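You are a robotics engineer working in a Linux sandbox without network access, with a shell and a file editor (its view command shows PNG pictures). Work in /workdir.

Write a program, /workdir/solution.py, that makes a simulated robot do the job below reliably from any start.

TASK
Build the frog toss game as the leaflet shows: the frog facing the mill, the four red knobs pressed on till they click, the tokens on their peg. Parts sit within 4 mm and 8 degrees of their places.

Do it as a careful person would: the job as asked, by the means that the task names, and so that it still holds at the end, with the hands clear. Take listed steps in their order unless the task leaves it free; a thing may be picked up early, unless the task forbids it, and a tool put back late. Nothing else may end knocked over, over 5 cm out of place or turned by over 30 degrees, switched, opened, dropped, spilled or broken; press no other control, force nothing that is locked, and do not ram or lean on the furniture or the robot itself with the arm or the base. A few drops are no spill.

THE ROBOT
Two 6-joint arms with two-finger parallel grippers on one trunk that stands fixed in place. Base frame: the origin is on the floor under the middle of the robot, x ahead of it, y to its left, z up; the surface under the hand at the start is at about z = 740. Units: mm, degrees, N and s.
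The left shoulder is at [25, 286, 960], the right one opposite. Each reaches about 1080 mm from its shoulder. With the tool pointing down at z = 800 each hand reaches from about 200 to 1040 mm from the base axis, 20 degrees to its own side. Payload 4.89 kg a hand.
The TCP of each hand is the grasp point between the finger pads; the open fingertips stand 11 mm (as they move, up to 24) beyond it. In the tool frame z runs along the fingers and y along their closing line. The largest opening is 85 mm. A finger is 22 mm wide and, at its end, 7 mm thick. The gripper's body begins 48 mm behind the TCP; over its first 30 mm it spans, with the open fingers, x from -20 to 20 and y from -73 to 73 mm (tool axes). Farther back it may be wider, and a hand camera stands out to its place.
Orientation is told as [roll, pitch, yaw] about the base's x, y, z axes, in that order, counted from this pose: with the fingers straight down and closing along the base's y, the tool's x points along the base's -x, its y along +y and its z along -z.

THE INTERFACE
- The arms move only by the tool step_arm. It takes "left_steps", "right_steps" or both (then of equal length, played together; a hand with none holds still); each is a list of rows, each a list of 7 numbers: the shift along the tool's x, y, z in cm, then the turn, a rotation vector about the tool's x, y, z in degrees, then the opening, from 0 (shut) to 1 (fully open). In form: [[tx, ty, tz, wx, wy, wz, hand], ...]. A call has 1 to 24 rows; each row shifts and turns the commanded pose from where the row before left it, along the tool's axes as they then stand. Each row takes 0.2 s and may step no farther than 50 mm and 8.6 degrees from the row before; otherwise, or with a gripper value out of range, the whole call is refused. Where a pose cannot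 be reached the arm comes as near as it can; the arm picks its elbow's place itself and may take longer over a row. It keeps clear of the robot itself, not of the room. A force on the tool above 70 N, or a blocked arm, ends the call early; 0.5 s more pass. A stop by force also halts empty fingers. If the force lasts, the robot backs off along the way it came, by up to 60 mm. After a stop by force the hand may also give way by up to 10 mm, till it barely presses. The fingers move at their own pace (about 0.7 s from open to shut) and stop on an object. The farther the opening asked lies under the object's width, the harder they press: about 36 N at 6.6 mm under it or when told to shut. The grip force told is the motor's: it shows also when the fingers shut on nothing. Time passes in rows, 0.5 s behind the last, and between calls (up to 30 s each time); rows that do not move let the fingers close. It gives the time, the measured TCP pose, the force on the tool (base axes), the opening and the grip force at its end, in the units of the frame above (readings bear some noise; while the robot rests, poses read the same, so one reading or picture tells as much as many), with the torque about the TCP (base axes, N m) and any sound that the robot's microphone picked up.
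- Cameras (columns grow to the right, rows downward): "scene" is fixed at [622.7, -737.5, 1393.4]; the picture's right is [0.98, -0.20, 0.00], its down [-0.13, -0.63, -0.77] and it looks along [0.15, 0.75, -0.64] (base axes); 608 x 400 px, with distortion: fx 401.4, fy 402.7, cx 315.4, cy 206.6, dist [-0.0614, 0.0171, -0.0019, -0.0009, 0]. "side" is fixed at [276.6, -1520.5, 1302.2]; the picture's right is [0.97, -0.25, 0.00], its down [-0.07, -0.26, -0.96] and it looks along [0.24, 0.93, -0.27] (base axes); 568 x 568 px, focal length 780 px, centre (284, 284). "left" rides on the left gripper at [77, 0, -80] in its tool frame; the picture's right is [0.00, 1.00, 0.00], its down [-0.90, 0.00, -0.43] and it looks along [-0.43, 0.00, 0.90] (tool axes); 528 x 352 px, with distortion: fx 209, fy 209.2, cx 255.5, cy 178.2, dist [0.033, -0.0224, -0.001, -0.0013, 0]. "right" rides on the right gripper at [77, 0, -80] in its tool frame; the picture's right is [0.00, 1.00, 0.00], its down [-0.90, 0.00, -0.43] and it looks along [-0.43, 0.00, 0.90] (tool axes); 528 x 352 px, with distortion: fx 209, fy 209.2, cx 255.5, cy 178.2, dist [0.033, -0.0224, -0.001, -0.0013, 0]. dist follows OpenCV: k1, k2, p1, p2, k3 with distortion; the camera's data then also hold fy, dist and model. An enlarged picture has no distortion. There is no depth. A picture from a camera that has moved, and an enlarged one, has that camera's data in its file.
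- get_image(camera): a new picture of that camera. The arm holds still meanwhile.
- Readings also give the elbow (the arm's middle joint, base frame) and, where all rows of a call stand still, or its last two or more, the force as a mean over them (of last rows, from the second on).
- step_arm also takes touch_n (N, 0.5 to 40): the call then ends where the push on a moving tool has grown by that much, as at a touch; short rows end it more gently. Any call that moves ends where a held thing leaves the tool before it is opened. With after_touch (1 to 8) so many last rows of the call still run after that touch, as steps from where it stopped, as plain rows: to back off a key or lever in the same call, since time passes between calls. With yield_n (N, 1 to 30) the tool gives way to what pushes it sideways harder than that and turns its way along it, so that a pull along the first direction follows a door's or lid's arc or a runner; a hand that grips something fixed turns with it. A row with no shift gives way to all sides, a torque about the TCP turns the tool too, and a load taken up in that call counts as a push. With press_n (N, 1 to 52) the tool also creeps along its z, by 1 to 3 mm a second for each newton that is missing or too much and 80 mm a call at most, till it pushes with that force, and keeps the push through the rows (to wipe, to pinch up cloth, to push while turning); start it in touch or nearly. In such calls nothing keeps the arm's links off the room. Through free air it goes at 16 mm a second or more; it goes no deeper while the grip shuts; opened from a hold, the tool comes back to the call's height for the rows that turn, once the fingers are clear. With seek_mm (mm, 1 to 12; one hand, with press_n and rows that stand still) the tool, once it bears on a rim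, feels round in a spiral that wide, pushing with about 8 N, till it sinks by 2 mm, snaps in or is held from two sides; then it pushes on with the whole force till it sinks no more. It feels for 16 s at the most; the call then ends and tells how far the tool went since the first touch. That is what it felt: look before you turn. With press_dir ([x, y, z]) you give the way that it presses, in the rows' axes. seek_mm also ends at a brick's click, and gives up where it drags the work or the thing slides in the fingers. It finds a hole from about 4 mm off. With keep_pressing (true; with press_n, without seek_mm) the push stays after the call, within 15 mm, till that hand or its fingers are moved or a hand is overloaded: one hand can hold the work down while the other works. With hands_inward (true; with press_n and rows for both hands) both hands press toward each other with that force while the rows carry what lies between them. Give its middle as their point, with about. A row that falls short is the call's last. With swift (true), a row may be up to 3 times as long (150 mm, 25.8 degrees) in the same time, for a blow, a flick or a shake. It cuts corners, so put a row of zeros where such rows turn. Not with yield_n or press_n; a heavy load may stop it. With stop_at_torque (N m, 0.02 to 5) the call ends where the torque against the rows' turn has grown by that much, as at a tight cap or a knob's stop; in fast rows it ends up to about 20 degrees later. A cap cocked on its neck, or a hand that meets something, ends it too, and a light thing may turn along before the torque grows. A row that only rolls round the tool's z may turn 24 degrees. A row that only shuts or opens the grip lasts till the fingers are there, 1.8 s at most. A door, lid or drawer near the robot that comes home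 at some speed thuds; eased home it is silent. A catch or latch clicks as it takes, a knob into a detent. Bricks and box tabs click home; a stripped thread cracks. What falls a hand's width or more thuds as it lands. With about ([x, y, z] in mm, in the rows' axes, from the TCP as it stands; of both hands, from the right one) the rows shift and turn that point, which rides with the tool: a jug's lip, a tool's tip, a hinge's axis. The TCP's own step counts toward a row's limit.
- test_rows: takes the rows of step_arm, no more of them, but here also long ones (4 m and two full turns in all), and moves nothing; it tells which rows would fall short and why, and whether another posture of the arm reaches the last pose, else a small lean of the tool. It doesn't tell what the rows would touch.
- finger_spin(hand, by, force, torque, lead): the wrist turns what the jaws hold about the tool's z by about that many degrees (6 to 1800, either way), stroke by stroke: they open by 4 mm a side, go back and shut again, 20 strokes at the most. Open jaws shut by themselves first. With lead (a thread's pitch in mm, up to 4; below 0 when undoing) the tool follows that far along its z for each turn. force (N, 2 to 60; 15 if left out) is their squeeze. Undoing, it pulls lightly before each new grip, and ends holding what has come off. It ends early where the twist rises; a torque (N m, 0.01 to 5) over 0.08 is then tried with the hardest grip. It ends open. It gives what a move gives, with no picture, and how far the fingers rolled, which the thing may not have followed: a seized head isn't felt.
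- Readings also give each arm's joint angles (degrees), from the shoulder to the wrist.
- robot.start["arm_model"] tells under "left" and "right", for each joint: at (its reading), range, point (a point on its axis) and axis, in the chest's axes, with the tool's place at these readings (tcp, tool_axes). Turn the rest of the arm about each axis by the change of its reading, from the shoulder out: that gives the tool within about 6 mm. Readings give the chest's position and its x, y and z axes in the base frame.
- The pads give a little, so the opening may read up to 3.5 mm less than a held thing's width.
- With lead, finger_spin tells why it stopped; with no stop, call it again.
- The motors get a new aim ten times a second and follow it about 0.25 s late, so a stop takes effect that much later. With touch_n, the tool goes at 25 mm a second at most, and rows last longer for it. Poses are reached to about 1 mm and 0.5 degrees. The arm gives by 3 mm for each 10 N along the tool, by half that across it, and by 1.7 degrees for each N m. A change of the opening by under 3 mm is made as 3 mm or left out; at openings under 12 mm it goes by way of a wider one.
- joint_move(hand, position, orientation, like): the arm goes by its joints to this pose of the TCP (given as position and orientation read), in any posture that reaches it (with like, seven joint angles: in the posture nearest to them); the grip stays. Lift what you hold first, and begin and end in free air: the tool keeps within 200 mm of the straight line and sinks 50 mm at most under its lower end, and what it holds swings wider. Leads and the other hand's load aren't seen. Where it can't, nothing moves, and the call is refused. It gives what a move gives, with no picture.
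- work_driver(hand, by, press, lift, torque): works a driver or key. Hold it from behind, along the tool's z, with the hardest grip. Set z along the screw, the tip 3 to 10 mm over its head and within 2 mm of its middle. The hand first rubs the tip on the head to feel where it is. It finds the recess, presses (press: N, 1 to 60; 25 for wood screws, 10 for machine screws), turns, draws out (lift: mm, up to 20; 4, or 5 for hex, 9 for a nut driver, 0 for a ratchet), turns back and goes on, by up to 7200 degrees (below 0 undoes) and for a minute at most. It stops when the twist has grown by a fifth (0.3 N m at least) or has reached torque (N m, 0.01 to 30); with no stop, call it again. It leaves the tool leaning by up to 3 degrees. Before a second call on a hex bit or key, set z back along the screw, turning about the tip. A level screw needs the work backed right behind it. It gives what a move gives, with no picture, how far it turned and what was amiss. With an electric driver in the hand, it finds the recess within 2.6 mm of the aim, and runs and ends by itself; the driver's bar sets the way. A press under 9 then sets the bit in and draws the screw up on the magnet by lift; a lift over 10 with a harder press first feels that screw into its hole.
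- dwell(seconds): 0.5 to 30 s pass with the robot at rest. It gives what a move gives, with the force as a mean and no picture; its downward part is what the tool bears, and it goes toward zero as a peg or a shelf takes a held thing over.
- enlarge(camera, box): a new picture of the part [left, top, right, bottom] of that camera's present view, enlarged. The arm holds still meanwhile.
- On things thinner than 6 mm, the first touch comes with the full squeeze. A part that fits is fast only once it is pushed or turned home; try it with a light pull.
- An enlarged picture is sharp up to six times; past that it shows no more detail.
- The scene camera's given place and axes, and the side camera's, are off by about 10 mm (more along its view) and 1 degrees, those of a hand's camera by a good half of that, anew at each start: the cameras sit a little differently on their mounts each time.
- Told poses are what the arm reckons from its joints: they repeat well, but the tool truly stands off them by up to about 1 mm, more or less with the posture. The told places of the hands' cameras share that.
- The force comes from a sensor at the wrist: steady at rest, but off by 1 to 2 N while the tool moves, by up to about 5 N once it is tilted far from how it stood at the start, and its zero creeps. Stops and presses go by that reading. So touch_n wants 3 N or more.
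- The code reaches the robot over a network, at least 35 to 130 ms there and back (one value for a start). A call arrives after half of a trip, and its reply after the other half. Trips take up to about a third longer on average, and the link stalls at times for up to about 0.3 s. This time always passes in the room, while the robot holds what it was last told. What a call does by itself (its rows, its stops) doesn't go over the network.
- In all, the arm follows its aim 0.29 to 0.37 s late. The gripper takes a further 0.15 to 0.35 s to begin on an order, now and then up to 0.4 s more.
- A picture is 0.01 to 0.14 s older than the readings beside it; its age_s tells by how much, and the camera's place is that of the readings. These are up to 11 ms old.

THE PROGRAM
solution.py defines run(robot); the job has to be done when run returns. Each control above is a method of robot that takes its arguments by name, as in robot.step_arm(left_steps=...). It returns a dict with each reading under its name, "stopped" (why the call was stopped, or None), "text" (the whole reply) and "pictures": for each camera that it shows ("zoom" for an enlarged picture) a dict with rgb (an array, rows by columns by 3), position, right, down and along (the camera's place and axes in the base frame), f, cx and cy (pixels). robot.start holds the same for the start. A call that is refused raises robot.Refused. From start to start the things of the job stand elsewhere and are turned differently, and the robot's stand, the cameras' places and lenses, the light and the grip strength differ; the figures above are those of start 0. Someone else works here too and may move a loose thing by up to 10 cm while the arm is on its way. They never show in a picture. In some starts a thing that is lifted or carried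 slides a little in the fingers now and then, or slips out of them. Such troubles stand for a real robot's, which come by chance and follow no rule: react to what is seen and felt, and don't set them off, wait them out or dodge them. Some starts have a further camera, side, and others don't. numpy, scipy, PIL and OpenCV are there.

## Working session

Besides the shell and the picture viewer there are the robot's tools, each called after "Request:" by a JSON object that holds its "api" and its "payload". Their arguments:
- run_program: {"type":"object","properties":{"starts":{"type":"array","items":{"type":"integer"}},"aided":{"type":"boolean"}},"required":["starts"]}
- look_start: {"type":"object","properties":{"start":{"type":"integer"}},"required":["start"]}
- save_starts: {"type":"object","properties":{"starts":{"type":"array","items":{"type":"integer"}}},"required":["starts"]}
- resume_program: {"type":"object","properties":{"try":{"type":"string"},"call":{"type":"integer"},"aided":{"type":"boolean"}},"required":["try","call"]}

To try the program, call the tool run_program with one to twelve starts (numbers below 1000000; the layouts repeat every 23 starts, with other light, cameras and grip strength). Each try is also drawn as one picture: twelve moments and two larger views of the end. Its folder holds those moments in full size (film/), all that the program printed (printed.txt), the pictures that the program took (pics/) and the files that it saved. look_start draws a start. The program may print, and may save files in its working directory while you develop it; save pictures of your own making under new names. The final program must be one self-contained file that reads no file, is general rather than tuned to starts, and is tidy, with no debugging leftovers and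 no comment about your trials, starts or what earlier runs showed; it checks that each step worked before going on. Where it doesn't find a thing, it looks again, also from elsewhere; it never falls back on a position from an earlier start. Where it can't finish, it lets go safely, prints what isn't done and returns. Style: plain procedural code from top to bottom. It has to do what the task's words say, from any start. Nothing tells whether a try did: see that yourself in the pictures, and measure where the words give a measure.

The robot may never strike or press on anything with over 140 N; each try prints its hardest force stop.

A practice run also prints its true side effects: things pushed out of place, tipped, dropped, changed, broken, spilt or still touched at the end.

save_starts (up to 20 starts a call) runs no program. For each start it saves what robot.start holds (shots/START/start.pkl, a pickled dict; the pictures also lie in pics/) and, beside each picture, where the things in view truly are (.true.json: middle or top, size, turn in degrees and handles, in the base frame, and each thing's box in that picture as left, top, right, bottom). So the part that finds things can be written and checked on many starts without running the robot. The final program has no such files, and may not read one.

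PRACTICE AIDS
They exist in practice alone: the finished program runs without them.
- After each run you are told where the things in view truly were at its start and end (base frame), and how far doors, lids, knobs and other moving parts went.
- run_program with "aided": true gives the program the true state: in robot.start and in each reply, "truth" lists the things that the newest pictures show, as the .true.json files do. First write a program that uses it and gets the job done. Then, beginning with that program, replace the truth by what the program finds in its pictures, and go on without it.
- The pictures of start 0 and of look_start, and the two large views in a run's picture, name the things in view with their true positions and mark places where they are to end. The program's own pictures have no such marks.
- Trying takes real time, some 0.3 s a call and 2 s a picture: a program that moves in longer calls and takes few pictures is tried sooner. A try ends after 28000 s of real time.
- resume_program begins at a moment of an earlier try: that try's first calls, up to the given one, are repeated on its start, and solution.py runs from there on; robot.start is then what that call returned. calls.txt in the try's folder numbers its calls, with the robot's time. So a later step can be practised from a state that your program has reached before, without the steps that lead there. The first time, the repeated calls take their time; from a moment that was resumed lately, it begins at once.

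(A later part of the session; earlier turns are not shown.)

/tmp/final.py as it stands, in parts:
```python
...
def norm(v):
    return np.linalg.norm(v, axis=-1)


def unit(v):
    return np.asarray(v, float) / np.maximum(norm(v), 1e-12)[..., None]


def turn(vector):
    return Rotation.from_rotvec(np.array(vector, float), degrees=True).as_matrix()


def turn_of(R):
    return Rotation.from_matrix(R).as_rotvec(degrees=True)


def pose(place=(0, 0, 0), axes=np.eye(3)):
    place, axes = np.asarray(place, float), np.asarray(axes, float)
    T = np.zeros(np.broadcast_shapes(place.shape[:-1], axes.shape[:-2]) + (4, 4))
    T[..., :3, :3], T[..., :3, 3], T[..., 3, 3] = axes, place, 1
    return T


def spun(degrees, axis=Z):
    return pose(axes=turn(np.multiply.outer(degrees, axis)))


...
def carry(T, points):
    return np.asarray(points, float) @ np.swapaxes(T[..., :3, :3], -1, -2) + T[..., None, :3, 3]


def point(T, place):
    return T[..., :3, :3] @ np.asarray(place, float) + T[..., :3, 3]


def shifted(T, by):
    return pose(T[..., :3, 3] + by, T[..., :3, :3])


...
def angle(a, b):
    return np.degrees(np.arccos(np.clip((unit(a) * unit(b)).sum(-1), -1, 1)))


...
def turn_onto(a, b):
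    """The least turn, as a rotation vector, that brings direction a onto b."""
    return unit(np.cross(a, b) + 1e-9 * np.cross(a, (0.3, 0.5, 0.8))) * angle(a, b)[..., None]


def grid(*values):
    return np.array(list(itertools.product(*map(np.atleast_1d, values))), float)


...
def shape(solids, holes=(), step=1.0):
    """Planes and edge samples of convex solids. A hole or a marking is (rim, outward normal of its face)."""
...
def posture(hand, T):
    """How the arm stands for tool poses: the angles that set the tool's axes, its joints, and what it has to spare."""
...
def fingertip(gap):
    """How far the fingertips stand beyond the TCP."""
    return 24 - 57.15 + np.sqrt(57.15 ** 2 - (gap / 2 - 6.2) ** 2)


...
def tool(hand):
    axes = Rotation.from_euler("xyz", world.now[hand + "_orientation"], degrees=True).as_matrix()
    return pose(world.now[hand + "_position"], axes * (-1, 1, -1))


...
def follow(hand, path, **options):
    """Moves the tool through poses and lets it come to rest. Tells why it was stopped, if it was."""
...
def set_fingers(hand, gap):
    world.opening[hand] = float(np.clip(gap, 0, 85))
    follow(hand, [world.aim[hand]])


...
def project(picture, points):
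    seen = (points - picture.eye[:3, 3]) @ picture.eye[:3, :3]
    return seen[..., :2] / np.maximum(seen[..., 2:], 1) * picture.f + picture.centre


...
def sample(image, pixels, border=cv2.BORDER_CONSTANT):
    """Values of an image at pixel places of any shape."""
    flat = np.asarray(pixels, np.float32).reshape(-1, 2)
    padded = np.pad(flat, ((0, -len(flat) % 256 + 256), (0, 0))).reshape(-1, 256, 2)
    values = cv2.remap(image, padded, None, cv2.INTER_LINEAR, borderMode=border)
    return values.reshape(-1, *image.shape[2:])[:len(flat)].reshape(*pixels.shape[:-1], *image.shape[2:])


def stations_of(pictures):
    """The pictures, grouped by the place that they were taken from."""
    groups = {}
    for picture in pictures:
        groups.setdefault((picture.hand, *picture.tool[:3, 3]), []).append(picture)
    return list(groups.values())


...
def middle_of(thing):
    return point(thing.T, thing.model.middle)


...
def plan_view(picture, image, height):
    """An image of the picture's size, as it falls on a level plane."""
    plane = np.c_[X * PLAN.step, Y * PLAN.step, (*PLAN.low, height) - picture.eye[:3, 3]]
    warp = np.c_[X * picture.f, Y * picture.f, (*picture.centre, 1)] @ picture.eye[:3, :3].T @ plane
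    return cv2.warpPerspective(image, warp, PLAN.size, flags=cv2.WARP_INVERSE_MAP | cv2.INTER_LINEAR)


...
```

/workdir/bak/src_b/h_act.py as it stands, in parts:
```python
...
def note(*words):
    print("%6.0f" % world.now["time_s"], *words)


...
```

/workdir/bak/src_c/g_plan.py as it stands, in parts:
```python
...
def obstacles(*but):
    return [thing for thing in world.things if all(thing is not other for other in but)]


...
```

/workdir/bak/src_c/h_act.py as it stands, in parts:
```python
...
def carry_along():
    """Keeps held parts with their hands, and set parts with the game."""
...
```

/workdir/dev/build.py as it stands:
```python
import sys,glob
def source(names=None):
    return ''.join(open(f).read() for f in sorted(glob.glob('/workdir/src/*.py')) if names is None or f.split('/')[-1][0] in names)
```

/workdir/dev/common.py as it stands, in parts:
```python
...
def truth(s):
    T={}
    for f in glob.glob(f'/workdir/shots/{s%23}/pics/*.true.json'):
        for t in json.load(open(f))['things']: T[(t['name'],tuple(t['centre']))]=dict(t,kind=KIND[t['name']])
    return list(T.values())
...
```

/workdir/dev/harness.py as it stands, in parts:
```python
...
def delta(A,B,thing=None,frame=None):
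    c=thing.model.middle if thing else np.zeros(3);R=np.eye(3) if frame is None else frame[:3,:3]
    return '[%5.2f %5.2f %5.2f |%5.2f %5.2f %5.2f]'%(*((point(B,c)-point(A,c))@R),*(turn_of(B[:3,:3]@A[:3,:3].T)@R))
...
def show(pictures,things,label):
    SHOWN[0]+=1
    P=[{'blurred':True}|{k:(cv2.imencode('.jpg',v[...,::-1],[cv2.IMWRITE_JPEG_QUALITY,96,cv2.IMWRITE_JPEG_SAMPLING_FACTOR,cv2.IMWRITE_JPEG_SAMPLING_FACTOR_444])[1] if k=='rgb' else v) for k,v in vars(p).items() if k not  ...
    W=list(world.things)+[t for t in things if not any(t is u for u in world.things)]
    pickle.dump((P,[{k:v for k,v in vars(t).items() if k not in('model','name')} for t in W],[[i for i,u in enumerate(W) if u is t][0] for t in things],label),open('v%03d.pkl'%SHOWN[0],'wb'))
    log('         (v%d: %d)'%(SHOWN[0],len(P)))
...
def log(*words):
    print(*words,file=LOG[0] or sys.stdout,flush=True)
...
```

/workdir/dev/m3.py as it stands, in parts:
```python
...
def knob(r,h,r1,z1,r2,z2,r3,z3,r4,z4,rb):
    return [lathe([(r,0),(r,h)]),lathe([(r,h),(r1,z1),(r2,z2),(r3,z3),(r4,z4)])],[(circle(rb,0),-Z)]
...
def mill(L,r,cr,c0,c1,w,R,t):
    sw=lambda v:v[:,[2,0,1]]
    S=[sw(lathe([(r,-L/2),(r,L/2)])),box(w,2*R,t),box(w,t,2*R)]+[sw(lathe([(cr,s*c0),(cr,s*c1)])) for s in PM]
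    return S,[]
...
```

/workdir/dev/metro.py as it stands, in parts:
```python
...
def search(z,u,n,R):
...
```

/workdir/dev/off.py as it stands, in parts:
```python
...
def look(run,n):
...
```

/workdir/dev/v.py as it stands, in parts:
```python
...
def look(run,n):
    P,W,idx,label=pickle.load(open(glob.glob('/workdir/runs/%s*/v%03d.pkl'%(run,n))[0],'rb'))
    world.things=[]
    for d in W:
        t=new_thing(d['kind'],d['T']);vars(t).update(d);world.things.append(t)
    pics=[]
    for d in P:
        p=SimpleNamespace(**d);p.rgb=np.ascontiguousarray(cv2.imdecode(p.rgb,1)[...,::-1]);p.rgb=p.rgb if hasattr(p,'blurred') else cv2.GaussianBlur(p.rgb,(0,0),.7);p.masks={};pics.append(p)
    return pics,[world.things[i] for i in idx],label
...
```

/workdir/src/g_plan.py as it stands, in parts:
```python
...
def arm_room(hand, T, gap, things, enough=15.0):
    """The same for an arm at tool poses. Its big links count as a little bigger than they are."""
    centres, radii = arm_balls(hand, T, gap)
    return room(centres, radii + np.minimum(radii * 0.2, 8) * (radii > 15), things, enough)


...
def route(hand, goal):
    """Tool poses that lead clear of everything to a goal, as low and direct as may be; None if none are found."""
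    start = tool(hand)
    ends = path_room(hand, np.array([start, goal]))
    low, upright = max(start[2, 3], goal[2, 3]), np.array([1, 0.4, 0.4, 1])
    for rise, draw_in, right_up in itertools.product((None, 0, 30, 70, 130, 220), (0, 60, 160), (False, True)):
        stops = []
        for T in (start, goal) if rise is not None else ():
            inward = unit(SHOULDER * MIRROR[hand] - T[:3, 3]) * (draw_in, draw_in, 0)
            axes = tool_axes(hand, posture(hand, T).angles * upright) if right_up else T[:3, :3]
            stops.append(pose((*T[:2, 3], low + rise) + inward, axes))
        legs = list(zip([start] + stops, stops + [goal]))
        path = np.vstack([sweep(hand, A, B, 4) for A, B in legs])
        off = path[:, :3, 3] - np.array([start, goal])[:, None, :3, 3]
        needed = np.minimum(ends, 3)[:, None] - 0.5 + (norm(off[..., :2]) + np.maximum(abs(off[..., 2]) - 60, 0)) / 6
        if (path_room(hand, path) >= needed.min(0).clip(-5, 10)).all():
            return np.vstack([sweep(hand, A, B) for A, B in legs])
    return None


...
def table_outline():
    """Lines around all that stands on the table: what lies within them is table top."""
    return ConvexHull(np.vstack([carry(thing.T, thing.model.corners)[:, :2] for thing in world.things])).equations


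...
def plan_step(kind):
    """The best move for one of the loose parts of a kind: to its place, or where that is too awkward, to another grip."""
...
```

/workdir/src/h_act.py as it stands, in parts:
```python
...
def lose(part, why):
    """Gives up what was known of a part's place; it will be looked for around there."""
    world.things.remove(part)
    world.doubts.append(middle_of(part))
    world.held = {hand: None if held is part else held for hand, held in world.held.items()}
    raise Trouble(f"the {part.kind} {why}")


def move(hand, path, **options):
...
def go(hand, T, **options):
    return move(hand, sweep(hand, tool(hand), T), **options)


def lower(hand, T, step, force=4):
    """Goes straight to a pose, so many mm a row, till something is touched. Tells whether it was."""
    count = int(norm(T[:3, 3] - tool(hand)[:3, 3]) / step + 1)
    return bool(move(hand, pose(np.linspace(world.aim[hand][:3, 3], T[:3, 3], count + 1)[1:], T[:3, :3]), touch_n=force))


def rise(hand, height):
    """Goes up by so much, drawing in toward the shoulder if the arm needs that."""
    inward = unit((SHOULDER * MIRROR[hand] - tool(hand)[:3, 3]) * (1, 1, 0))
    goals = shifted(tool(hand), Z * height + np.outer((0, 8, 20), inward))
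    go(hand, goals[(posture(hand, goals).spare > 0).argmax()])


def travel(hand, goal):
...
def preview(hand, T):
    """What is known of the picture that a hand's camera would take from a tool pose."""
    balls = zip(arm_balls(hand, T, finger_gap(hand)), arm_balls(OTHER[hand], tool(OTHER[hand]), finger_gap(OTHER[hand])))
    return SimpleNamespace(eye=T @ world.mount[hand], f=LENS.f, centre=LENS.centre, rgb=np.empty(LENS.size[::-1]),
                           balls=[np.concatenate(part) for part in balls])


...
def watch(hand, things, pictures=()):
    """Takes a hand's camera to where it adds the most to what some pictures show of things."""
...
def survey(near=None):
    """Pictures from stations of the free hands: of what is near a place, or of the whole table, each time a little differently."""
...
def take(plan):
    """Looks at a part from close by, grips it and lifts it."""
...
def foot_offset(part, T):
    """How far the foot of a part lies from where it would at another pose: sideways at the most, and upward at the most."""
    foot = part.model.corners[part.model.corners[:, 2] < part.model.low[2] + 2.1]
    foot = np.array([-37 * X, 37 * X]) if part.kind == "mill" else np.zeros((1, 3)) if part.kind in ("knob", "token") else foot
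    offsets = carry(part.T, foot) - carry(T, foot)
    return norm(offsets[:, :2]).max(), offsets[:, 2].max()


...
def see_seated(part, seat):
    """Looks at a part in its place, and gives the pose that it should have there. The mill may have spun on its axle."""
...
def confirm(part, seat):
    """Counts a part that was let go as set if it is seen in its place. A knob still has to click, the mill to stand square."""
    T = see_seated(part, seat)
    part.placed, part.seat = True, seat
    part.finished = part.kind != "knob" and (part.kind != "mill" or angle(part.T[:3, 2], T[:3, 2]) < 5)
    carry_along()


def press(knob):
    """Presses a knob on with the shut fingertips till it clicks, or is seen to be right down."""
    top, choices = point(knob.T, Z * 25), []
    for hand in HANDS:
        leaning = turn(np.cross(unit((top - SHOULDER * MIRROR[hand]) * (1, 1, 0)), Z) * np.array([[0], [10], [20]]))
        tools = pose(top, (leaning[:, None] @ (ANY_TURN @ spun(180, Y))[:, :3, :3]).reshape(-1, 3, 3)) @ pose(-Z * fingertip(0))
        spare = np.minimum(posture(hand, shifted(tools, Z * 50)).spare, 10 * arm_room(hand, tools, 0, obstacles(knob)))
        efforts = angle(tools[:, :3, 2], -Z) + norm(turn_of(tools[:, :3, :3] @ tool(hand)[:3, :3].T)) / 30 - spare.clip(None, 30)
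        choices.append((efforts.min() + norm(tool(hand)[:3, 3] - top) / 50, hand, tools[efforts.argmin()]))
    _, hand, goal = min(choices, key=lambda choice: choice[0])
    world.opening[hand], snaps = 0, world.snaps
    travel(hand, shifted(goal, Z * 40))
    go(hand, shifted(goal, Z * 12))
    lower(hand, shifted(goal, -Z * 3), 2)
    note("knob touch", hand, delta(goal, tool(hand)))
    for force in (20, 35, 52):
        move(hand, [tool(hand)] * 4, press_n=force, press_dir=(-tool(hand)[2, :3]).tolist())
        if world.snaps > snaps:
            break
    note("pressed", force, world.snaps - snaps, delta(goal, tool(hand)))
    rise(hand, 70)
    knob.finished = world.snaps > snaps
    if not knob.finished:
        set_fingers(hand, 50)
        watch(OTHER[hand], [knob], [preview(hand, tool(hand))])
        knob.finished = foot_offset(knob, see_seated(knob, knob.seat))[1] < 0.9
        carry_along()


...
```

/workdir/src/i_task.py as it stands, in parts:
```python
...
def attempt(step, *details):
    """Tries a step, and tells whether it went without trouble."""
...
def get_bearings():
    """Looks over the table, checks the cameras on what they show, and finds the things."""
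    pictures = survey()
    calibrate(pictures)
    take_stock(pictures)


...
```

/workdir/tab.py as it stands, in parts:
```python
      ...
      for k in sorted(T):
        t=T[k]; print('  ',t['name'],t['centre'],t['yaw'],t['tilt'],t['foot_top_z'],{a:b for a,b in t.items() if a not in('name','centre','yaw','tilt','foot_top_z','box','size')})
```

```bash
cd /workdir; cp -r src bak/src_d; python - <<'E'
p='src/h_act.py';s=open(p).read()
i=s.index("def press(knob):")
s=s[:i]+'''def feel_top(part, top, axes):
    """Brings shut fingertips down on a point of a part, by the hand and with those of some tool axes that suit best."""
    tools, choices = pose(top, axes) @ pose(-Z * fingertip(0)), []
    for hand in HANDS:
        spare = np.minimum(posture(hand, shifted(tools, Z * 50)).spare, 10 * arm_room(hand, tools, 0, obstacles(part)))
        efforts = angle(tools[:, :3, 2], -Z) + norm(turn_of(tools[:, :3, :3] @ tool(hand)[:3, :3].T)) / 30 - spare.clip(None, 30)
        choices.append((efforts.min() + norm(tool(hand)[:3, 3] - top) / 50, hand, tools[efforts.argmin()]))
    _, hand, goal = min(choices, key=lambda choice: choice[0])
    world.opening[hand] = 0
    travel(hand, shifted(goal, Z * 40))
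    go(hand, shifted(goal, Z * 12))
    lower(hand, shifted(goal, -Z * 3), 1.5)
    note("touch", part.kind, hand, delta(goal, tool(hand)), world.now[hand + "_wrist_force"])
    return hand


def stand_back(hand, part):
    """Opens the fingers over a part, so that both cameras can see it."""
    set_fingers(hand, 50)
    watch(OTHER[hand], [part], [preview(hand, tool(hand))])


def press(knob):
    """Presses a knob on till it clicks, or is seen to be right down."""
    top, snaps = point(knob.T, Z * 25), world.snaps
    leanings = turn([np.cross(unit((top - SHOULDER * MIRROR[hand]) * (1, 1, 0)), Z) * lean for hand in HANDS for lean in (0, 10, 20)])
    hand = feel_top(knob, top, (leanings[:, None] @ (ANY_TURN @ spun(180, Y))[:, :3, :3]).reshape(-1, 3, 3))
    for force in (20, 35, 52):
        move(hand, [tool(hand)] * 4, press_n=force, press_dir=(-tool(hand)[2, :3]).tolist())
        if world.snaps > snaps:
            break
    note("pressed", force, world.snaps - snaps)
    rise(hand, 70)
    knob.finished = world.snaps > snaps
    if not knob.finished:
        stand_back(hand, knob)
        knob.finished = foot_offset(knob, see_seated(knob, knob.seat))[1] < 0.9
        carry_along()


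def square(mill):
    """Turns the seated mill as the leaflet shows it, by setting the fingertips between its two upper paddles."""
    mill.tries += 1
    hand = feel_top(mill, point(mill.T, Z * 12.5), (mill.T @ spun(np.array([-90, 90])) @ spun(180, Y))[:, :3, :3])
    rise(hand, 50)
    stand_back(hand, mill)
    confirm(mill, mill.seat)
    mill.finished |= mill.tries > 3
'''
open(p,'w').write(s)
p='src/g_plan.py';s=open(p).read()
s=s.replace("for rise, draw_in, right_up in itertools.product((None, 0, 30, 70, 130, 220), (0, 60, 160), (False, True)):","for draw_in, rise, right_up in itertools.product((0, 60, 160), (None, 0, 30, 70, 130, 220), (False, True)):")
open(p,'w').write(s)
E
grep -n "seat = \|\.seat" src/*.py | head -20
cat > dev/r4.py <<'E'
exec(open('/workdir/dev/off.py').read())
ims=[]
for run in ('022_start70','022_start71','022_start72','022_start73'):
    pics,things,label=look(run,1)
    PLAN.low=np.array([350.,-750]);PLAN.size=(300,520)
    st=[]
    for g in stations_of(pics):
        m=np.max([plan_view(p,np.ones(p.rgb.shape[:2],np.uint8),TABLE) for p in g],0);st.append(np.where(m[...,None]>0,np.max([plan_view(p,p.rgb,TABLE) for p in g],0),np.nan))
    im=np.nan_to_num(np.nanmedian(st,0)).astype(np.uint8)
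    P=np.vstack([carry(t.T,t.model.corners)[:,:2] for t in world.things]);h=P[ConvexHull(P).vertices]
    im=np.ascontiguousarray(im);cv2.polylines(im,[np.int32((h-PLAN.low)/3)],True,(0,255,255),1)
    for x in range(400,1300,100): cv2.line(im,(int((x-350)/3),0),(int((x-350)/3),12),(255,255,255),1)
    ims.append(im[::-1])
cv2.imwrite('/workdir/m.png',np.hstack(ims)[...,::-1])
E
OMP_NUM_THREADS=1 python dev/r4.py 2>&1 | grep -v Warn | head
```

```text
src/b_parts.py:202:    return [frame @ seat for seat in SEATS[kind] if all(apartness(kind, part.seat, seat) > 3 for part in placed(kind))]
src/b_parts.py:216:        all_of("cabinet")[0].T = deck.T @ inv(deck.seat)
src/b_parts.py:219:            part.T = base_of(part.kind).T @ part.seat
src/h_act.py:401:    part.placed, part.seat = True, seat
src/h_act.py:442:        knob.finished = foot_offset(knob, see_seated(knob, knob.seat))[1] < 0.9
src/h_act.py:452:    confirm(mill, mill.seat)
src/i_task.py:38:            part.placed, part.seat, part.finished = True, inv(base_of(kind).T) @ T, kind not in ("knob", "mill")
src/i_task.py:71:    seat = inv(base_of(part.kind).T) @ shifted(T, -play)
```

View /workdir/m.png

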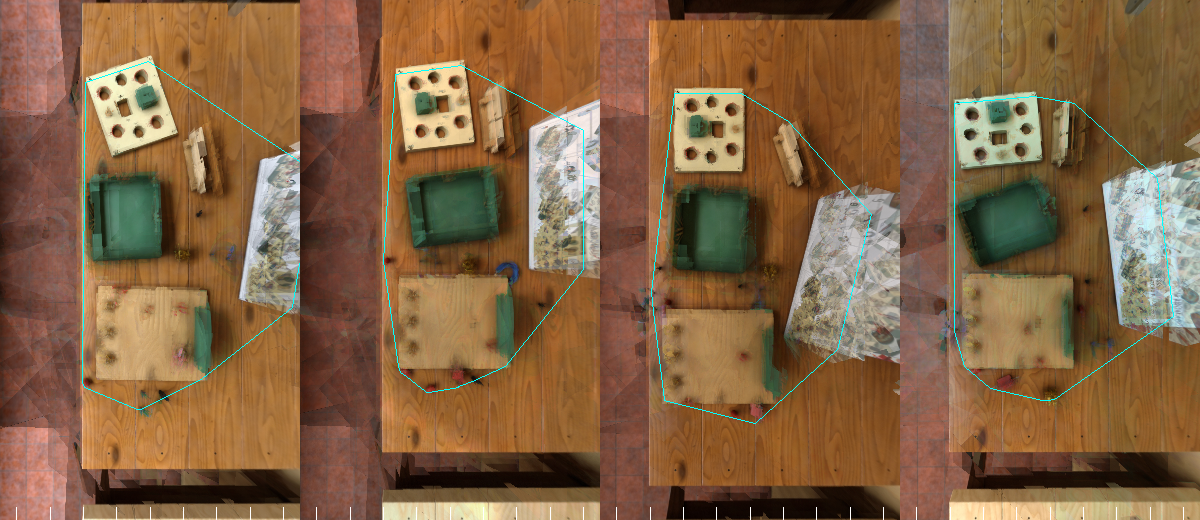

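```bash
cd /workdir; python - <<'E'
p='src/g_plan.py';s=open(p).read()
s=s.replace('''    return ConvexHull(np.vstack([carry(thing.T, thing.model.corners)[:, :2] for thing in world.things])).equations
''','''    corners = np.vstack([carry(thing.T, thing.model.corners)[:, :2] for thing in world.things])
    return np.vstack([ConvexHull(corners).equations, (-1, 0, corners[:, 0].min() + 60)])
''').replace('"""Lines around all that stands on the table: what lies within them is table top."""','"""Lines around all that stands on the table, and one well back from its front: what lies within them is safe table top."""')
open(p,'w').write(s)
E
cat > dev/drops.py <<'E'
# practice drops, executed after the harness
DROPS={};RNG=[None]
def meddle(hand,path):
    part=world.held[hand]
    if part and path is not None and DROPS.get(part.kind,0)>0:
        if RNG[0] is None: RNG[0]=np.random.default_rng(int(abs(world.robot.start['pictures']['scene']['position'][0]*10))+SEED)
        DROPS[part.kind]-=1;k=int(RNG[0].integers(0,len(path)))
        if k: move(hand,path[:k])
        note('TEST DROP',part.kind,k,'of',len(path),middle_of(part).round())
        world.opening[hand]=min(85,part.width+25);follow(hand,path[k:k+2]);carry_along();lose(part,'was dropped for a test')
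    return path
SEED=0
def collect(kinds):
    get_bearings();world.table=table_outline()
    for kind in kinds:
        DROPS[kind]=1
        try:
            plan=plan_step(kind);take(plan);travel(plan.hand,shifted(plan.target,Z*(DEPTHS[kind]+14))@inv(plan.part.grip))
        except Trouble as t: note('TROUBLE',t)
        attempt(back_off)
        if any(world.held.values()) or not world.doubts: break
        at=world.doubts.pop();pics=survey(at);note('DATA',kind,at.round());show(pics,[],'drop '+kind)
        log(str([t for t in world.now.get('truth',[]) if kind in t['name']]))
        r=world.robot.get_image(camera='scene');log(str([t for t in r.get('truth',[]) if kind in t['name']]))
E
cat > solution.py <<'E'
import sys; sys.path.insert(0,'/workdir/dev')
import build as B_; exec(compile(B_.source(),'program','exec')); exec(open('/workdir/dev/harness.py').read()); exec(open('/workdir/dev/drops.py').read())
def build():
    k=int(abs(world.robot.start['pictures']['scene']['position'][0]*10))%2
    collect(['long divider','short divider','deck'] if k else ['short divider','long divider','back board'])
E
```

```text
(no output)
```

Request:
{"api": "run_program", "payload": {"starts": [1,2,5,6,7,8,9,10], "aided": true}}

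```text
start 1: the program ran to its end; ended at 309 s after 297 calls; force stops 0; side effects: none; picture: runs/023_start1/film.png
truly, at the start (base frame, mm): green game cabinet middle [721.0, 148.0, 776.0], turned -87.0 degrees; long divider middle [970.0, 317.0, 767.0], turned -80.0 degrees; short divider middle [927.0, 309.0, 767.0], turned -80.0 degrees; cream game deck middle [741.0, 481.0, 763.0], turned -71.0 degrees; green back board middle [929.0, -191.0, 790.0], turned -91.0 degrees; brass frog middle [891.0, 46.0, 767.0], turned -175.0 degrees; black mill post middle [940.0, 161.0, 762.0], turned -153.0 degrees; blue bridge middle [1003.0, 37.0, 768.0], turned 165.0 degrees; black mill post middle [828.0, -366.0, 762.0], turned -7.0 degrees; blue bridge middle [771.0, -390.0, 768.0], turned -94.0 degrees; red paddle mill middle [874.0, -246.0, 770.0], turned 70.0 degrees; brass token middle [668.0, -111.0, 769.0], turned -91.0 degrees; brass token middle [667.0, -186.0, 769.0], turned -91.0 degrees; brass token middle [665.0, -261.0, 769.0], turned -91.0 degrees; red corner knob middle [607.0, -337.0, 749.0], turned -162.0 degrees; red corner knob middle [785.0, -118.0, 765.0], turned -90.0 degrees
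truly, at the end (base frame, mm): green game cabinet middle [721.0, 148.0, 776.0], turned -87.0 degrees; long divider middle [859.0, 221.0, 779.0], turned 167.0 degrees; short divider middle [774.0, 154.0, 779.0], turned -43.0 degrees; cream game deck middle [786.0, 566.0, 763.0], turned -70.0 degrees; green back board middle [929.0, -191.0, 790.0], turned -91.0 degrees; brass frog middle [891.0, 46.0, 767.0], turned -175.0 degrees; black mill post middle [940.0, 161.0, 762.0], turned -153.0 degrees; blue bridge middle [1003.0, 37.0, 768.0], turned 165.0 degrees; black mill post middle [828.0, -366.0, 762.0], turned -7.0 degrees; blue bridge middle [771.0, -390.0, 768.0], turned -94.0 degrees; red paddle mill middle [874.0, -246.0, 770.0], turned 70.0 degrees; brass token middle [668.0, -111.0, 769.0], turned -91.0 degrees; brass token middle [667.0, -186.0, 769.0], turned -91.0 degrees; brass token middle [665.0, -261.0, 769.0], turned -91.0 degrees; red corner knob middle [607.0, -337.0, 749.0], turned -162.0 degrees; red corner knob middle [785.0, -118.0, 765.0], turned -90.0 degrees
Not done: long divider, short divider, deck, knob, frog, back board, post, mill, bridge, token
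calls 297 cpu 51 mem 472 3 troubles: 131 the long divider was dropped for a test; 190 the short divider was dropped for a test; 254 the deck is not where it was

start 2: the program ran to its end; ended at 266 s after 284 calls; force stops 0; side effects: none; picture: runs/023_start2/film.png
truly, at the start (base frame, mm): green game cabinet middle [796.0, 177.0, 776.0], turned 7.0 degrees; long divider middle [953.0, 435.0, 767.0], turned -84.0 degrees; short divider middle [909.0, 430.0, 767.0], turned -84.0 degrees; cream game deck middle [751.0, 481.0, 763.0], turned 97.0 degrees; green back board middle [935.0, -155.0, 790.0], turned -90.0 degrees; brass frog middle [847.0, 11.0, 767.0], turned -41.0 degrees; black mill post middle [1067.0, -105.0, 762.0], turned 42.0 degrees; blue bridge middle [968.0, -7.0, 747.0], turned -43.0 degrees; black mill post middle [866.0, -324.0, 762.0], turned -43.0 degrees; blue bridge middle [735.0, 22.0, 768.0], turned -7.0 degrees; red paddle mill middle [812.0, -310.0, 762.0], turned 108.0 degrees; brass token middle [673.0, -80.0, 769.0], turned -90.0 degrees; brass token middle [673.0, -155.0, 769.0], turned -90.0 degrees; brass token middle [673.0, -230.0, 769.0], turned -90.0 degrees; red corner knob middle [901.0, -217.0, 765.0], turned -57.0 degrees; red corner knob middle [736.0, -355.0, 749.0], turned -51.0 degrees
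truly, at the end (base frame, mm): green game cabinet middle [796.0, 177.0, 776.0], turned 7.0 degrees; long divider middle [989.0, 346.0, 753.0], turned -109.0 degrees; short divider middle [870.0, 234.0, 803.0], turned -81.0 degrees; cream game deck middle [775.0, 363.0, 797.0], turned 140.0 degrees; green back board middle [935.0, -155.0, 790.0], turned -90.0 degrees; brass frog middle [847.0, 11.0, 767.0], turned -41.0 degrees; black mill post middle [1067.0, -105.0, 762.0], turned 42.0 degrees; blue bridge middle [968.0, -7.0, 747.0], turned -43.0 degrees; black mill post middle [866.0, -324.0, 762.0], turned -43.0 degrees; blue bridge middle [735.0, 22.0, 768.0], turned -7.0 degrees; red paddle mill middle [812.0, -310.0, 762.0], turned 108.0 degrees; brass token middle [673.0, -80.0, 769.0], turned -90.0 degrees; brass token middle [673.0, -155.0, 769.0], turned -90.0 degrees; brass token middle [673.0, -230.0, 769.0], turned -90.0 degrees; red corner knob middle [901.0, -217.0, 765.0], turned -57.0 degrees; red corner knob middle [736.0, -355.0, 749.0], turned -51.0 degrees
Not done: long divider, short divider, deck, knob, frog, back board, post, mill, bridge, token
calls 284 cpu 48 mem 472 3 troubles: 115 the long divider was dropped for a test; 175 the short divider was dropped for a test; 223 the deck was dropped for a test

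start 5: the program ran to its end; ended at 292 s after 308 calls; force stops 0; side effects: none; picture: runs/023_start5/film.png
truly, at the start (base frame, mm): green game cabinet middle [758.0, 125.0, 776.0], turned 13.0 degrees; long divider middle [922.0, 385.0, 767.0], turned -97.0 degrees; short divider middle [879.0, 390.0, 767.0], turned -97.0 degrees; cream game deck middle [694.0, 422.0, 763.0], turned -106.0 degrees; green back board middle [890.0, -191.0, 790.0], turned -88.0 degrees; brass frog middle [818.0, -193.0, 771.0], turned -88.0 degrees; black mill post middle [562.0, 108.0, 762.0], turned -170.0 degrees; blue bridge middle [731.0, -418.0, 768.0], turned 14.0 degrees; black mill post middle [573.0, -255.0, 762.0], turned 167.0 degrees; blue bridge middle [976.0, -210.0, 768.0], turned 172.0 degrees; red paddle mill middle [809.0, -357.0, 755.0], turned -47.0 degrees; brass token middle [626.0, -124.0, 769.0], turned -88.0 degrees; brass token middle [629.0, -199.0, 769.0], turned -88.0 degrees; brass token middle [631.0, -274.0, 769.0], turned -88.0 degrees; red corner knob middle [846.0, -85.0, 765.0], turned -81.0 degrees; red corner knob middle [791.0, -17.0, 749.0], turned 11.0 degrees
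truly, at the end (base frame, mm): green game cabinet middle [758.0, 125.0, 776.0], turned 13.0 degrees; long divider middle [855.0, 274.0, 759.0], turned -50.0 degrees; short divider middle [813.0, 174.0, 792.0], turned -90.0 degrees; cream game deck middle [759.0, 150.0, 829.0], turned -161.0 degrees; green back board middle [890.0, -191.0, 790.0], turned -88.0 degrees; brass frog middle [818.0, -193.0, 771.0], turned -88.0 degrees; black mill post middle [562.0, 108.0, 762.0], turned -170.0 degrees; blue bridge middle [731.0, -418.0, 768.0], turned 14.0 degrees; black mill post middle [573.0, -255.0, 762.0], turned 167.0 degrees; blue bridge middle [976.0, -210.0, 768.0], turned 172.0 degrees; red paddle mill middle [809.0, -357.0, 755.0], turned -47.0 degrees; brass token middle [626.0, -124.0, 769.0], turned -88.0 degrees; brass token middle [629.0, -199.0, 769.0], turned -88.0 degrees; brass token middle [631.0, -274.0, 769.0], turned -88.0 degrees; red corner knob middle [846.0, -85.0, 765.0], turned -81.0 degrees; red corner knob middle [791.0, -17.0, 749.0], turned 11.0 degrees
Not done: long divider, short divider, deck, knob, frog, back board, post, mill, bridge, token
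calls 308 cpu 58 mem 470 3 troubles: 117 the long divider was dropped for a test; 173 the short divider was dropped for a test; 236 the deck was dropped for a test

start 6: the program ran to its end; ended at 267 s after 305 calls; force stops 0; side effects: none; picture: runs/023_start6/film.png
truly, at the start (base frame, mm): green game cabinet middle [676.0, 90.0, 776.0], turned -107.0 degrees; long divider middle [877.0, 444.0, 767.0], turned -83.0 degrees; short divider middle [833.0, 439.0, 767.0], turned -83.0 degrees; cream game deck middle [672.0, 425.0, 763.0], turned -89.0 degrees; green back board middle [885.0, -205.0, 790.0], turned -90.0 degrees; brass frog middle [849.0, 16.0, 767.0], turned -90.0 degrees; black mill post middle [834.0, 209.0, 762.0], turned 1.0 degrees; blue bridge middle [764.0, -416.0, 768.0], turned 100.0 degrees; black mill post middle [929.0, 156.0, 762.0], turned 21.0 degrees; blue bridge middle [629.0, -413.0, 768.0], turned -48.0 degrees; red paddle mill middle [751.0, -113.0, 770.0], turned -130.0 degrees; brass token middle [623.0, -130.0, 769.0], turned -90.0 degrees; brass token middle [623.0, -205.0, 769.0], turned -90.0 degrees; brass token middle [623.0, -280.0, 769.0], turned -90.0 degrees; red corner knob middle [848.0, -243.0, 765.0], turned 68.0 degrees; red corner knob middle [573.0, -257.0, 753.0], turned 61.0 degrees
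truly, at the end (base frame, mm): green game cabinet middle [676.0, 90.0, 776.0], turned -107.0 degrees; long divider middle [868.0, 428.0, 779.0], turned -85.0 degrees; short divider middle [757.0, 278.0, 759.0], turned -136.0 degrees; cream game deck middle [674.0, 116.0, 827.0], turned -106.0 degrees; green back board middle [885.0, -205.0, 790.0], turned -90.0 degrees; brass frog middle [849.0, 16.0, 767.0], turned -90.0 degrees; black mill post middle [834.0, 209.0, 762.0], turned 1.0 degrees; blue bridge middle [764.0, -416.0, 768.0], turned 100.0 degrees; black mill post middle [929.0, 156.0, 762.0], turned 21.0 degrees; blue bridge middle [629.0, -413.0, 768.0], turned -48.0 degrees; red paddle mill middle [751.0, -113.0, 770.0], turned -130.0 degrees; brass token middle [623.0, -130.0, 769.0], turned -90.0 degrees; brass token middle [623.0, -205.0, 769.0], turned -90.0 degrees; brass token middle [623.0, -280.0, 769.0], turned -90.0 degrees; red corner knob middle [848.0, -243.0, 765.0], turned 68.0 degrees; red corner knob middle [573.0, -257.0, 753.0], turned 61.0 degrees
Not done: long divider, short divider, deck, knob, frog, back board, post, mill, bridge, token
calls 305 cpu 48 mem 469 3 troubles: 112 the long divider was dropped for a test; 164 the short divider was dropped for a test; 228 the deck was dropped for a test

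start 7: the program ran to its end; ended at 268 s after 296 calls; force stops 0; side effects: sapo knob1 on the floor; picture: runs/023_start7/film.png
truly, at the start (base frame, mm): green game cabinet middle [737.0, 130.0, 776.0], turned 89.0 degrees; long divider middle [885.0, 358.0, 767.0], turned -94.0 degrees; short divider middle [841.0, 361.0, 767.0], turned -94.0 degrees; cream game deck middle [687.0, 423.0, 763.0], turned -91.0 degrees; green back board middle [885.0, -155.0, 790.0], turned -90.0 degrees; brass frog middle [802.0, -341.0, 767.0], turned -171.0 degrees; black mill post middle [979.0, -26.0, 762.0], turned 115.0 degrees; blue bridge middle [583.0, 81.0, 768.0], turned -142.0 degrees; black mill post middle [908.0, 181.0, 762.0], turned 66.0 degrees; blue bridge middle [623.0, -343.0, 768.0], turned 20.0 degrees; red paddle mill middle [976.0, -134.0, 754.0], turned -130.0 degrees; brass token middle [623.0, -80.0, 769.0], turned -90.0 degrees; brass token middle [623.0, -155.0, 769.0], turned -90.0 degrees; brass token middle [623.0, -230.0, 769.0], turned -90.0 degrees; red corner knob middle [778.0, -200.0, 765.0], turned -90.0 degrees; red corner knob middle [715.0, -270.0, 765.0], turned -151.0 degrees
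truly, at the end (base frame, mm): green game cabinet middle [737.0, 130.0, 776.0], turned 89.0 degrees; long divider middle [716.0, 188.0, 797.0], turned -116.0 degrees; short divider middle [744.0, 130.0, 788.0], turned 0.0 degrees; cream game deck middle [687.0, 423.0, 763.0], turned -91.0 degrees; green back board middle [822.0, -117.0, 760.0], turned -92.0 degrees; brass frog middle [802.0, -341.0, 767.0], turned -171.0 degrees; black mill post middle [979.0, -26.0, 762.0], turned 115.0 degrees; blue bridge middle [583.0, 81.0, 768.0], turned -142.0 degrees; black mill post middle [908.0, 181.0, 762.0], turned 66.0 degrees; blue bridge middle [623.0, -343.0, 768.0], turned 20.0 degrees; red paddle mill middle [976.0, -134.0, 754.0], turned -130.0 degrees; brass token middle [623.0, -80.0, 769.0], turned -90.0 degrees; brass token middle [623.0, -155.0, 769.0], turned -90.0 degrees; brass token middle [623.0, -230.0, 769.0], turned -90.0 degrees; red corner knob middle [362.0, -1050.0, 9.0], turned -1.0 degrees; red corner knob middle [716.0, -272.0, 765.0], turned -70.0 degrees
Not done: long divider, short divider, deck, knob, frog, back board, post, mill, bridge, token
calls 296 cpu 61 mem 469 3 troubles: 117 the short divider was dropped for a test; 183 the long divider was dropped for a test; 228 the back board was dropped for a test

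start 8: the program ran to its end; ended at 271 s after 294 calls; force stops 0; side effects: none; picture: runs/023_start8/film.png
truly, at the start (base frame, mm): green game cabinet middle [733.0, 226.0, 776.0], turned 11.0 degrees; long divider middle [904.0, 481.0, 767.0], turned -75.0 degrees; short divider middle [861.0, 470.0, 767.0], turned -75.0 degrees; cream game deck middle [644.0, 521.0, 763.0], turned -104.0 degrees; green back board middle [835.0, -105.0, 790.0], turned -90.0 degrees; brass frog middle [755.0, 94.0, 759.0], turned 96.0 degrees; black mill post middle [727.0, -326.0, 762.0], turned -136.0 degrees; blue bridge middle [904.0, 0.0, 747.0], turned -126.0 degrees; black mill post middle [648.0, 76.0, 762.0], turned 25.0 degrees; blue bridge middle [705.0, -283.0, 768.0], turned 7.0 degrees; red paddle mill middle [754.0, -215.0, 770.0], turned -149.0 degrees; brass token middle [573.0, -30.0, 769.0], turned -90.0 degrees; brass token middle [573.0, -105.0, 769.0], turned -90.0 degrees; brass token middle [573.0, -180.0, 769.0], turned -90.0 degrees; red corner knob middle [778.0, -89.0, 765.0], turned 21.0 degrees; red corner knob middle [516.0, -229.0, 749.0], turned 1.0 degrees
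truly, at the end (base frame, mm): green game cabinet middle [733.0, 226.0, 776.0], turned 11.0 degrees; long divider middle [755.0, 239.0, 790.0], turned 7.0 degrees; short divider middle [809.0, 422.0, 743.0], turned -48.0 degrees; cream game deck middle [644.0, 521.0, 763.0], turned -104.0 degrees; green back board middle [740.0, -63.0, 772.0], turned -136.0 degrees; brass frog middle [755.0, 94.0, 759.0], turned 96.0 degrees; black mill post middle [727.0, -326.0, 762.0], turned -136.0 degrees; blue bridge middle [904.0, 0.0, 747.0], turned -126.0 degrees; black mill post middle [648.0, 76.0, 762.0], turned 25.0 degrees; blue bridge middle [705.0, -283.0, 768.0], turned 7.0 degrees; red paddle mill middle [754.0, -215.0, 770.0], turned -149.0 degrees; brass token middle [573.0, -30.0, 769.0], turned -90.0 degrees; brass token middle [573.0, -105.0, 769.0], turned -90.0 degrees; brass token middle [573.0, -180.0, 769.0], turned -90.0 degrees; red corner knob middle [754.0, -94.0, 765.0], turned -173.0 degrees; red corner knob middle [516.0, -229.0, 749.0], turned 1.0 degrees
Not done: long divider, short divider, deck, knob, frog, back board, post, mill, bridge, token
calls 294 cpu 48 mem 470 3 troubles: 117 the short divider was dropped for a test; 174 the long divider was dropped for a test; 228 the back board was dropped for a test

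start 9: the program ran to its end; ended at 283 s after 286 calls; force stops 0; side effects: none; picture: runs/023_start9/film.png
truly, at the start (base frame, mm): green game cabinet middle [815.0, 172.0, 776.0], turned -90.0 degrees; long divider middle [946.0, 434.0, 767.0], turned -88.0 degrees; short divider middle [902.0, 432.0, 767.0], turned -88.0 degrees; cream game deck middle [746.0, 480.0, 763.0], turned -95.0 degrees; green back board middle [935.0, -155.0, 790.0], turned -90.0 degrees; brass frog middle [1009.0, -257.0, 760.0], turned 108.0 degrees; black mill post middle [949.0, 58.0, 762.0], turned 115.0 degrees; blue bridge middle [670.0, 57.0, 768.0], turned -35.0 degrees; black mill post middle [638.0, 175.0, 762.0], turned 41.0 degrees; blue bridge middle [1003.0, -75.0, 768.0], turned -116.0 degrees; red paddle mill middle [858.0, -56.0, 770.0], turned 105.0 degrees; brass token middle [673.0, -80.0, 769.0], turned -90.0 degrees; brass token middle [673.0, -155.0, 769.0], turned -90.0 degrees; brass token middle [673.0, -230.0, 769.0], turned -90.0 degrees; red corner knob middle [780.0, -319.0, 753.0], turned -164.0 degrees; red corner knob middle [697.0, -325.0, 749.0], turned -150.0 degrees
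truly, at the end (base frame, mm): green game cabinet middle [815.0, 172.0, 776.0], turned -90.0 degrees; long divider middle [936.0, 414.0, 779.0], turned -76.0 degrees; short divider middle [822.0, 250.0, 793.0], turned -127.0 degrees; cream game deck middle [793.0, 283.0, 829.0], turned -95.0 degrees; green back board middle [935.0, -155.0, 790.0], turned -90.0 degrees; brass frog middle [1009.0, -257.0, 760.0], turned 108.0 degrees; black mill post middle [949.0, 58.0, 762.0], turned 115.0 degrees; blue bridge middle [670.0, 57.0, 768.0], turned -35.0 degrees; black mill post middle [638.0, 175.0, 762.0], turned 41.0 degrees; blue bridge middle [1003.0, -75.0, 768.0], turned -116.0 degrees; red paddle mill middle [858.0, -56.0, 770.0], turned 105.0 degrees; brass token middle [673.0, -80.0, 769.0], turned -90.0 degrees; brass token middle [673.0, -155.0, 769.0], turned -90.0 degrees; brass token middle [673.0, -230.0, 769.0], turned -90.0 degrees; red corner knob middle [780.0, -319.0, 753.0], turned -164.0 degrees; red corner knob middle [697.0, -325.0, 749.0], turned -150.0 degrees
Not done: long divider, short divider, deck, knob, frog, back board, post, mill, bridge, token
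calls 286 cpu 56 mem 471 3 troubles: 120 the long divider was dropped for a test; 193 the short divider was dropped for a test; 250 the deck was dropped for a test

start 10: the program ran to its end; ended at 283 s after 307 calls; force stops 0; side effects: none; picture: runs/023_start10/film.png
truly, at the start (base frame, mm): green game cabinet middle [635.0, 122.0, 776.0], turned -88.0 degrees; long divider middle [897.0, 407.0, 767.0], turned -95.0 degrees; short divider middle [853.0, 411.0, 767.0], turned -95.0 degrees; cream game deck middle [651.0, 414.0, 763.0], turned -80.0 degrees; green back board middle [826.0, -206.0, 790.0], turned -89.0 degrees; brass frog middle [917.0, -181.0, 767.0], turned -1.0 degrees; black mill post middle [840.0, 89.0, 762.0], turned -10.0 degrees; blue bridge middle [840.0, 180.0, 768.0], turned -23.0 degrees; black mill post middle [529.0, -25.0, 762.0], turned -88.0 degrees; blue bridge middle [758.0, -295.0, 773.0], turned -89.0 degrees; red paddle mill middle [729.0, -200.0, 770.0], turned -22.0 degrees; brass token middle [563.0, -137.0, 769.0], turned -89.0 degrees; brass token middle [564.0, -212.0, 769.0], turned -89.0 degrees; brass token middle [566.0, -287.0, 769.0], turned -89.0 degrees; red corner knob middle [677.0, -402.0, 749.0], turned 133.0 degrees; red corner knob middle [874.0, 44.0, 753.0], turned 46.0 degrees
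truly, at the end (base frame, mm): green game cabinet middle [635.0, 122.0, 776.0], turned -88.0 degrees; long divider middle [812.0, 317.0, 759.0], turned -93.0 degrees; short divider middle [650.0, 123.0, 789.0], turned -178.0 degrees; cream game deck middle [651.0, 414.0, 763.0], turned -80.0 degrees; green back board middle [685.0, -104.0, 768.0], turned -89.0 degrees; brass frog middle [917.0, -181.0, 767.0], turned -1.0 degrees; black mill post middle [840.0, 89.0, 762.0], turned -10.0 degrees; blue bridge middle [840.0, 180.0, 768.0], turned -23.0 degrees; black mill post middle [529.0, -25.0, 762.0], turned -88.0 degrees; blue bridge middle [758.0, -295.0, 773.0], turned -89.0 degrees; red paddle mill middle [729.0, -200.0, 770.0], turned -22.0 degrees; brass token middle [563.0, -137.0, 769.0], turned -89.0 degrees; brass token middle [564.0, -212.0, 769.0], turned -89.0 degrees; brass token middle [566.0, -287.0, 769.0], turned -89.0 degrees; red corner knob middle [677.0, -402.0, 749.0], turned 133.0 degrees; red corner knob middle [874.0, 44.0, 753.0], turned 46.0 degrees
Not done: long divider, short divider, deck, knob, frog, back board, post, mill, bridge, token
calls 307 cpu 49 mem 470 3 troubles: 124 the short divider was dropped for a test; 185 the long divider was dropped for a test; 233 the back board was dropped for a test
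```

```bash
cd /workdir; cat > dev/dropdata.py <<'E'
import re,ast
def drop_cases(prefix='023'):
    out=[]
    for d in sorted(glob.glob('/workdir/runs/%s_*'%prefix)):
        L=open(d+'/log.txt').read().split('\n')
        for i,l in enumerate(L):
            m=re.search(r'DATA (.*) \[(.*)\]',l)
            if m:
                n=int(re.search(r'v(\d+)',L[i+1]).group(1));T=ast.literal_eval(L[i+2])+ast.literal_eval(L[i+3])
                out.append(SimpleNamespace(run=d.split('/')[-1]+'/',n=n,kind=m.group(1),at=np.array(m.group(2).split(),float),truth=T[-1] if T else None))
    return out
E
cat > dev/r5.py <<'E'
exec(open('/workdir/dev/off.py').read());exec(open('/workdir/dev/dropdata.py').read())
ims=[];L=[]
for k,c in enumerate(drop_cases()):
    print(k,c.run,c.n,c.kind,c.at,c.truth and (c.truth['centre'],c.truth['yaw'],c.truth['tilt'],c.truth['foot_top_z']))
    pics,_,_=look(c.run,c.n);at=np.array(c.truth['centre']) if c.truth else c.at
    g=sorted(stations_of(pics),key=lambda g:angle(g[0].eye[:3,3]-at,Z))[1]
    ax=turn(turn_onto(Z,g[0].eye[:3,3]-at));P=at+np.c_[grid(np.arange(-130,130)*1.2,np.arange(-130,130)*1.2),np.zeros(260*260)]@ax.T
    ims.append(np.max([sample(p.rgb,project(p,P)) for p in g],0).reshape(260,260,3));L.append('%d %s n%d'%(k,c.kind,len(stations_of(pics))))
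for im,l in zip(ims,L): cv2.putText(im,l,(2,12),0,.45,(255,255,255),1)
while len(ims)%6: ims.append(ims[0]*0)
cv2.imwrite('/workdir/m.png',np.vstack([np.hstack(ims[i:i+6]) for i in range(0,len(ims),6)])[...,::-1])
E
sed -i "s#glob.glob('/workdir/runs/%s\*/v%03d.pkl'%(run,n))\[0\]#glob.glob('/workdir/runs/%sv%03d.pkl'%(run if run[-1]=='/' else run+'*/',n))[0]#" dev/off.py dev/v.py; OMP_NUM_THREADS=1 python dev/r5.py
```

```text
0 023_start1/ 3 long divider [808. 206. 853.] ([859.0, 221.0, 779.0], 167.0, 95, [740.0, 818.0])
1 023_start1/ 5 short divider [770. 192. 853.] ([774.0, 154.0, 779.0], -43.0, 105, [748.0, 810.0])
2 023_start1/ 8 deck [741. 481. 763.] ([786.0, 566.0, 763.0], -70.0, 0, [740.0, 786.0])
3 023_start10/ 3 short divider [635. 122. 823.] ([650.0, 123.0, 789.0], -178.0, 15, [747.0, 831.0])
4 023_start10/ 5 long divider [780. 281. 853.] ([812.0, 317.0, 759.0], -93.0, 0, [740.0, 778.0])
5 023_start10/ 7 back board [713. -76. 892.] ([685.0, -104.0, 768.0], -89.0, 90, [742.0, 794.0])
6 023_start2/ 3 long divider [888. 327. 853.] ([956.0, 360.0, 780.0], -124.0, 90, [740.0, 820.0])
7 023_start2/ 5 short divider [844. 286. 853.] ([856.0, 339.0, 794.0], -83.0, 16, [751.0, 837.0])
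8 023_start2/ 7 deck [783. 313. 850.] ([775.0, 363.0, 797.0], 140.0, 13, [740.0, 854.0])
9 023_start5/ 3 long divider [847. 265. 853.] ([855.0, 274.0, 759.0], -50.0, 0, [740.0, 778.0])
10 023_start5/ 5 short divider [775. 163. 852.] ([800.0, 244.0, 803.0], -81.0, 33, [739.0, 868.0])
11 023_start5/ 7 deck [758. 125. 850.] ([759.0, 150.0, 829.0], -161.0, 17, [766.0, 892.0])
12 023_start6/ 3 long divider [836. 375. 853.] ([868.0, 428.0, 779.0], -85.0, 0, [760.0, 798.0])
13 023_start6/ 5 short divider [756. 281. 853.] ([757.0, 278.0, 759.0], -136.0, 0, [740.0, 778.0])
14 023_start6/ 7 deck [675.  91. 850.] ([674.0, 116.0, 827.0], -106.0, 7, [790.0, 863.0])
15 023_start7/ 3 short divider [737. 130. 823.] ([744.0, 130.0, 788.0], 0.0, 14, [747.0, 829.0])
16 023_start7/ 5 long divider [736. 131. 853.] ([716.0, 188.0, 797.0], -116.0, 106, [788.0, 807.0])
17 023_start7/ 7 back board [858. -32. 891.] ([822.0, -117.0, 760.0], -92.0, 90, [756.0, 764.0])
18 023_start8/ 3 short divider [821. 420. 853.] ([809.0, 422.0, 743.0], -48.0, 90, [740.0, 746.0])
19 023_start8/ 5 long divider [733. 226. 852.] ([755.0, 239.0, 790.0], 7.0, 13, [748.0, 833.0])
20 023_start8/ 7 back board [810. -40. 843.] ([740.0, -63.0, 772.0], -136.0, 105, [755.0, 788.0])
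21 023_start9/ 3 long divider [929. 401. 853.] ([936.0, 414.0, 779.0], -76.0, 0, [760.0, 798.0])
22 023_start9/ 5 short divider [838. 234. 853.] ([824.0, 257.0, 783.0], -127.0, 77, [748.0, 818.0])
23 023_start9/ 7 deck [804. 215. 849.] ([793.0, 283.0, 829.0], -95.0, 9, [783.0, 874.0])
```

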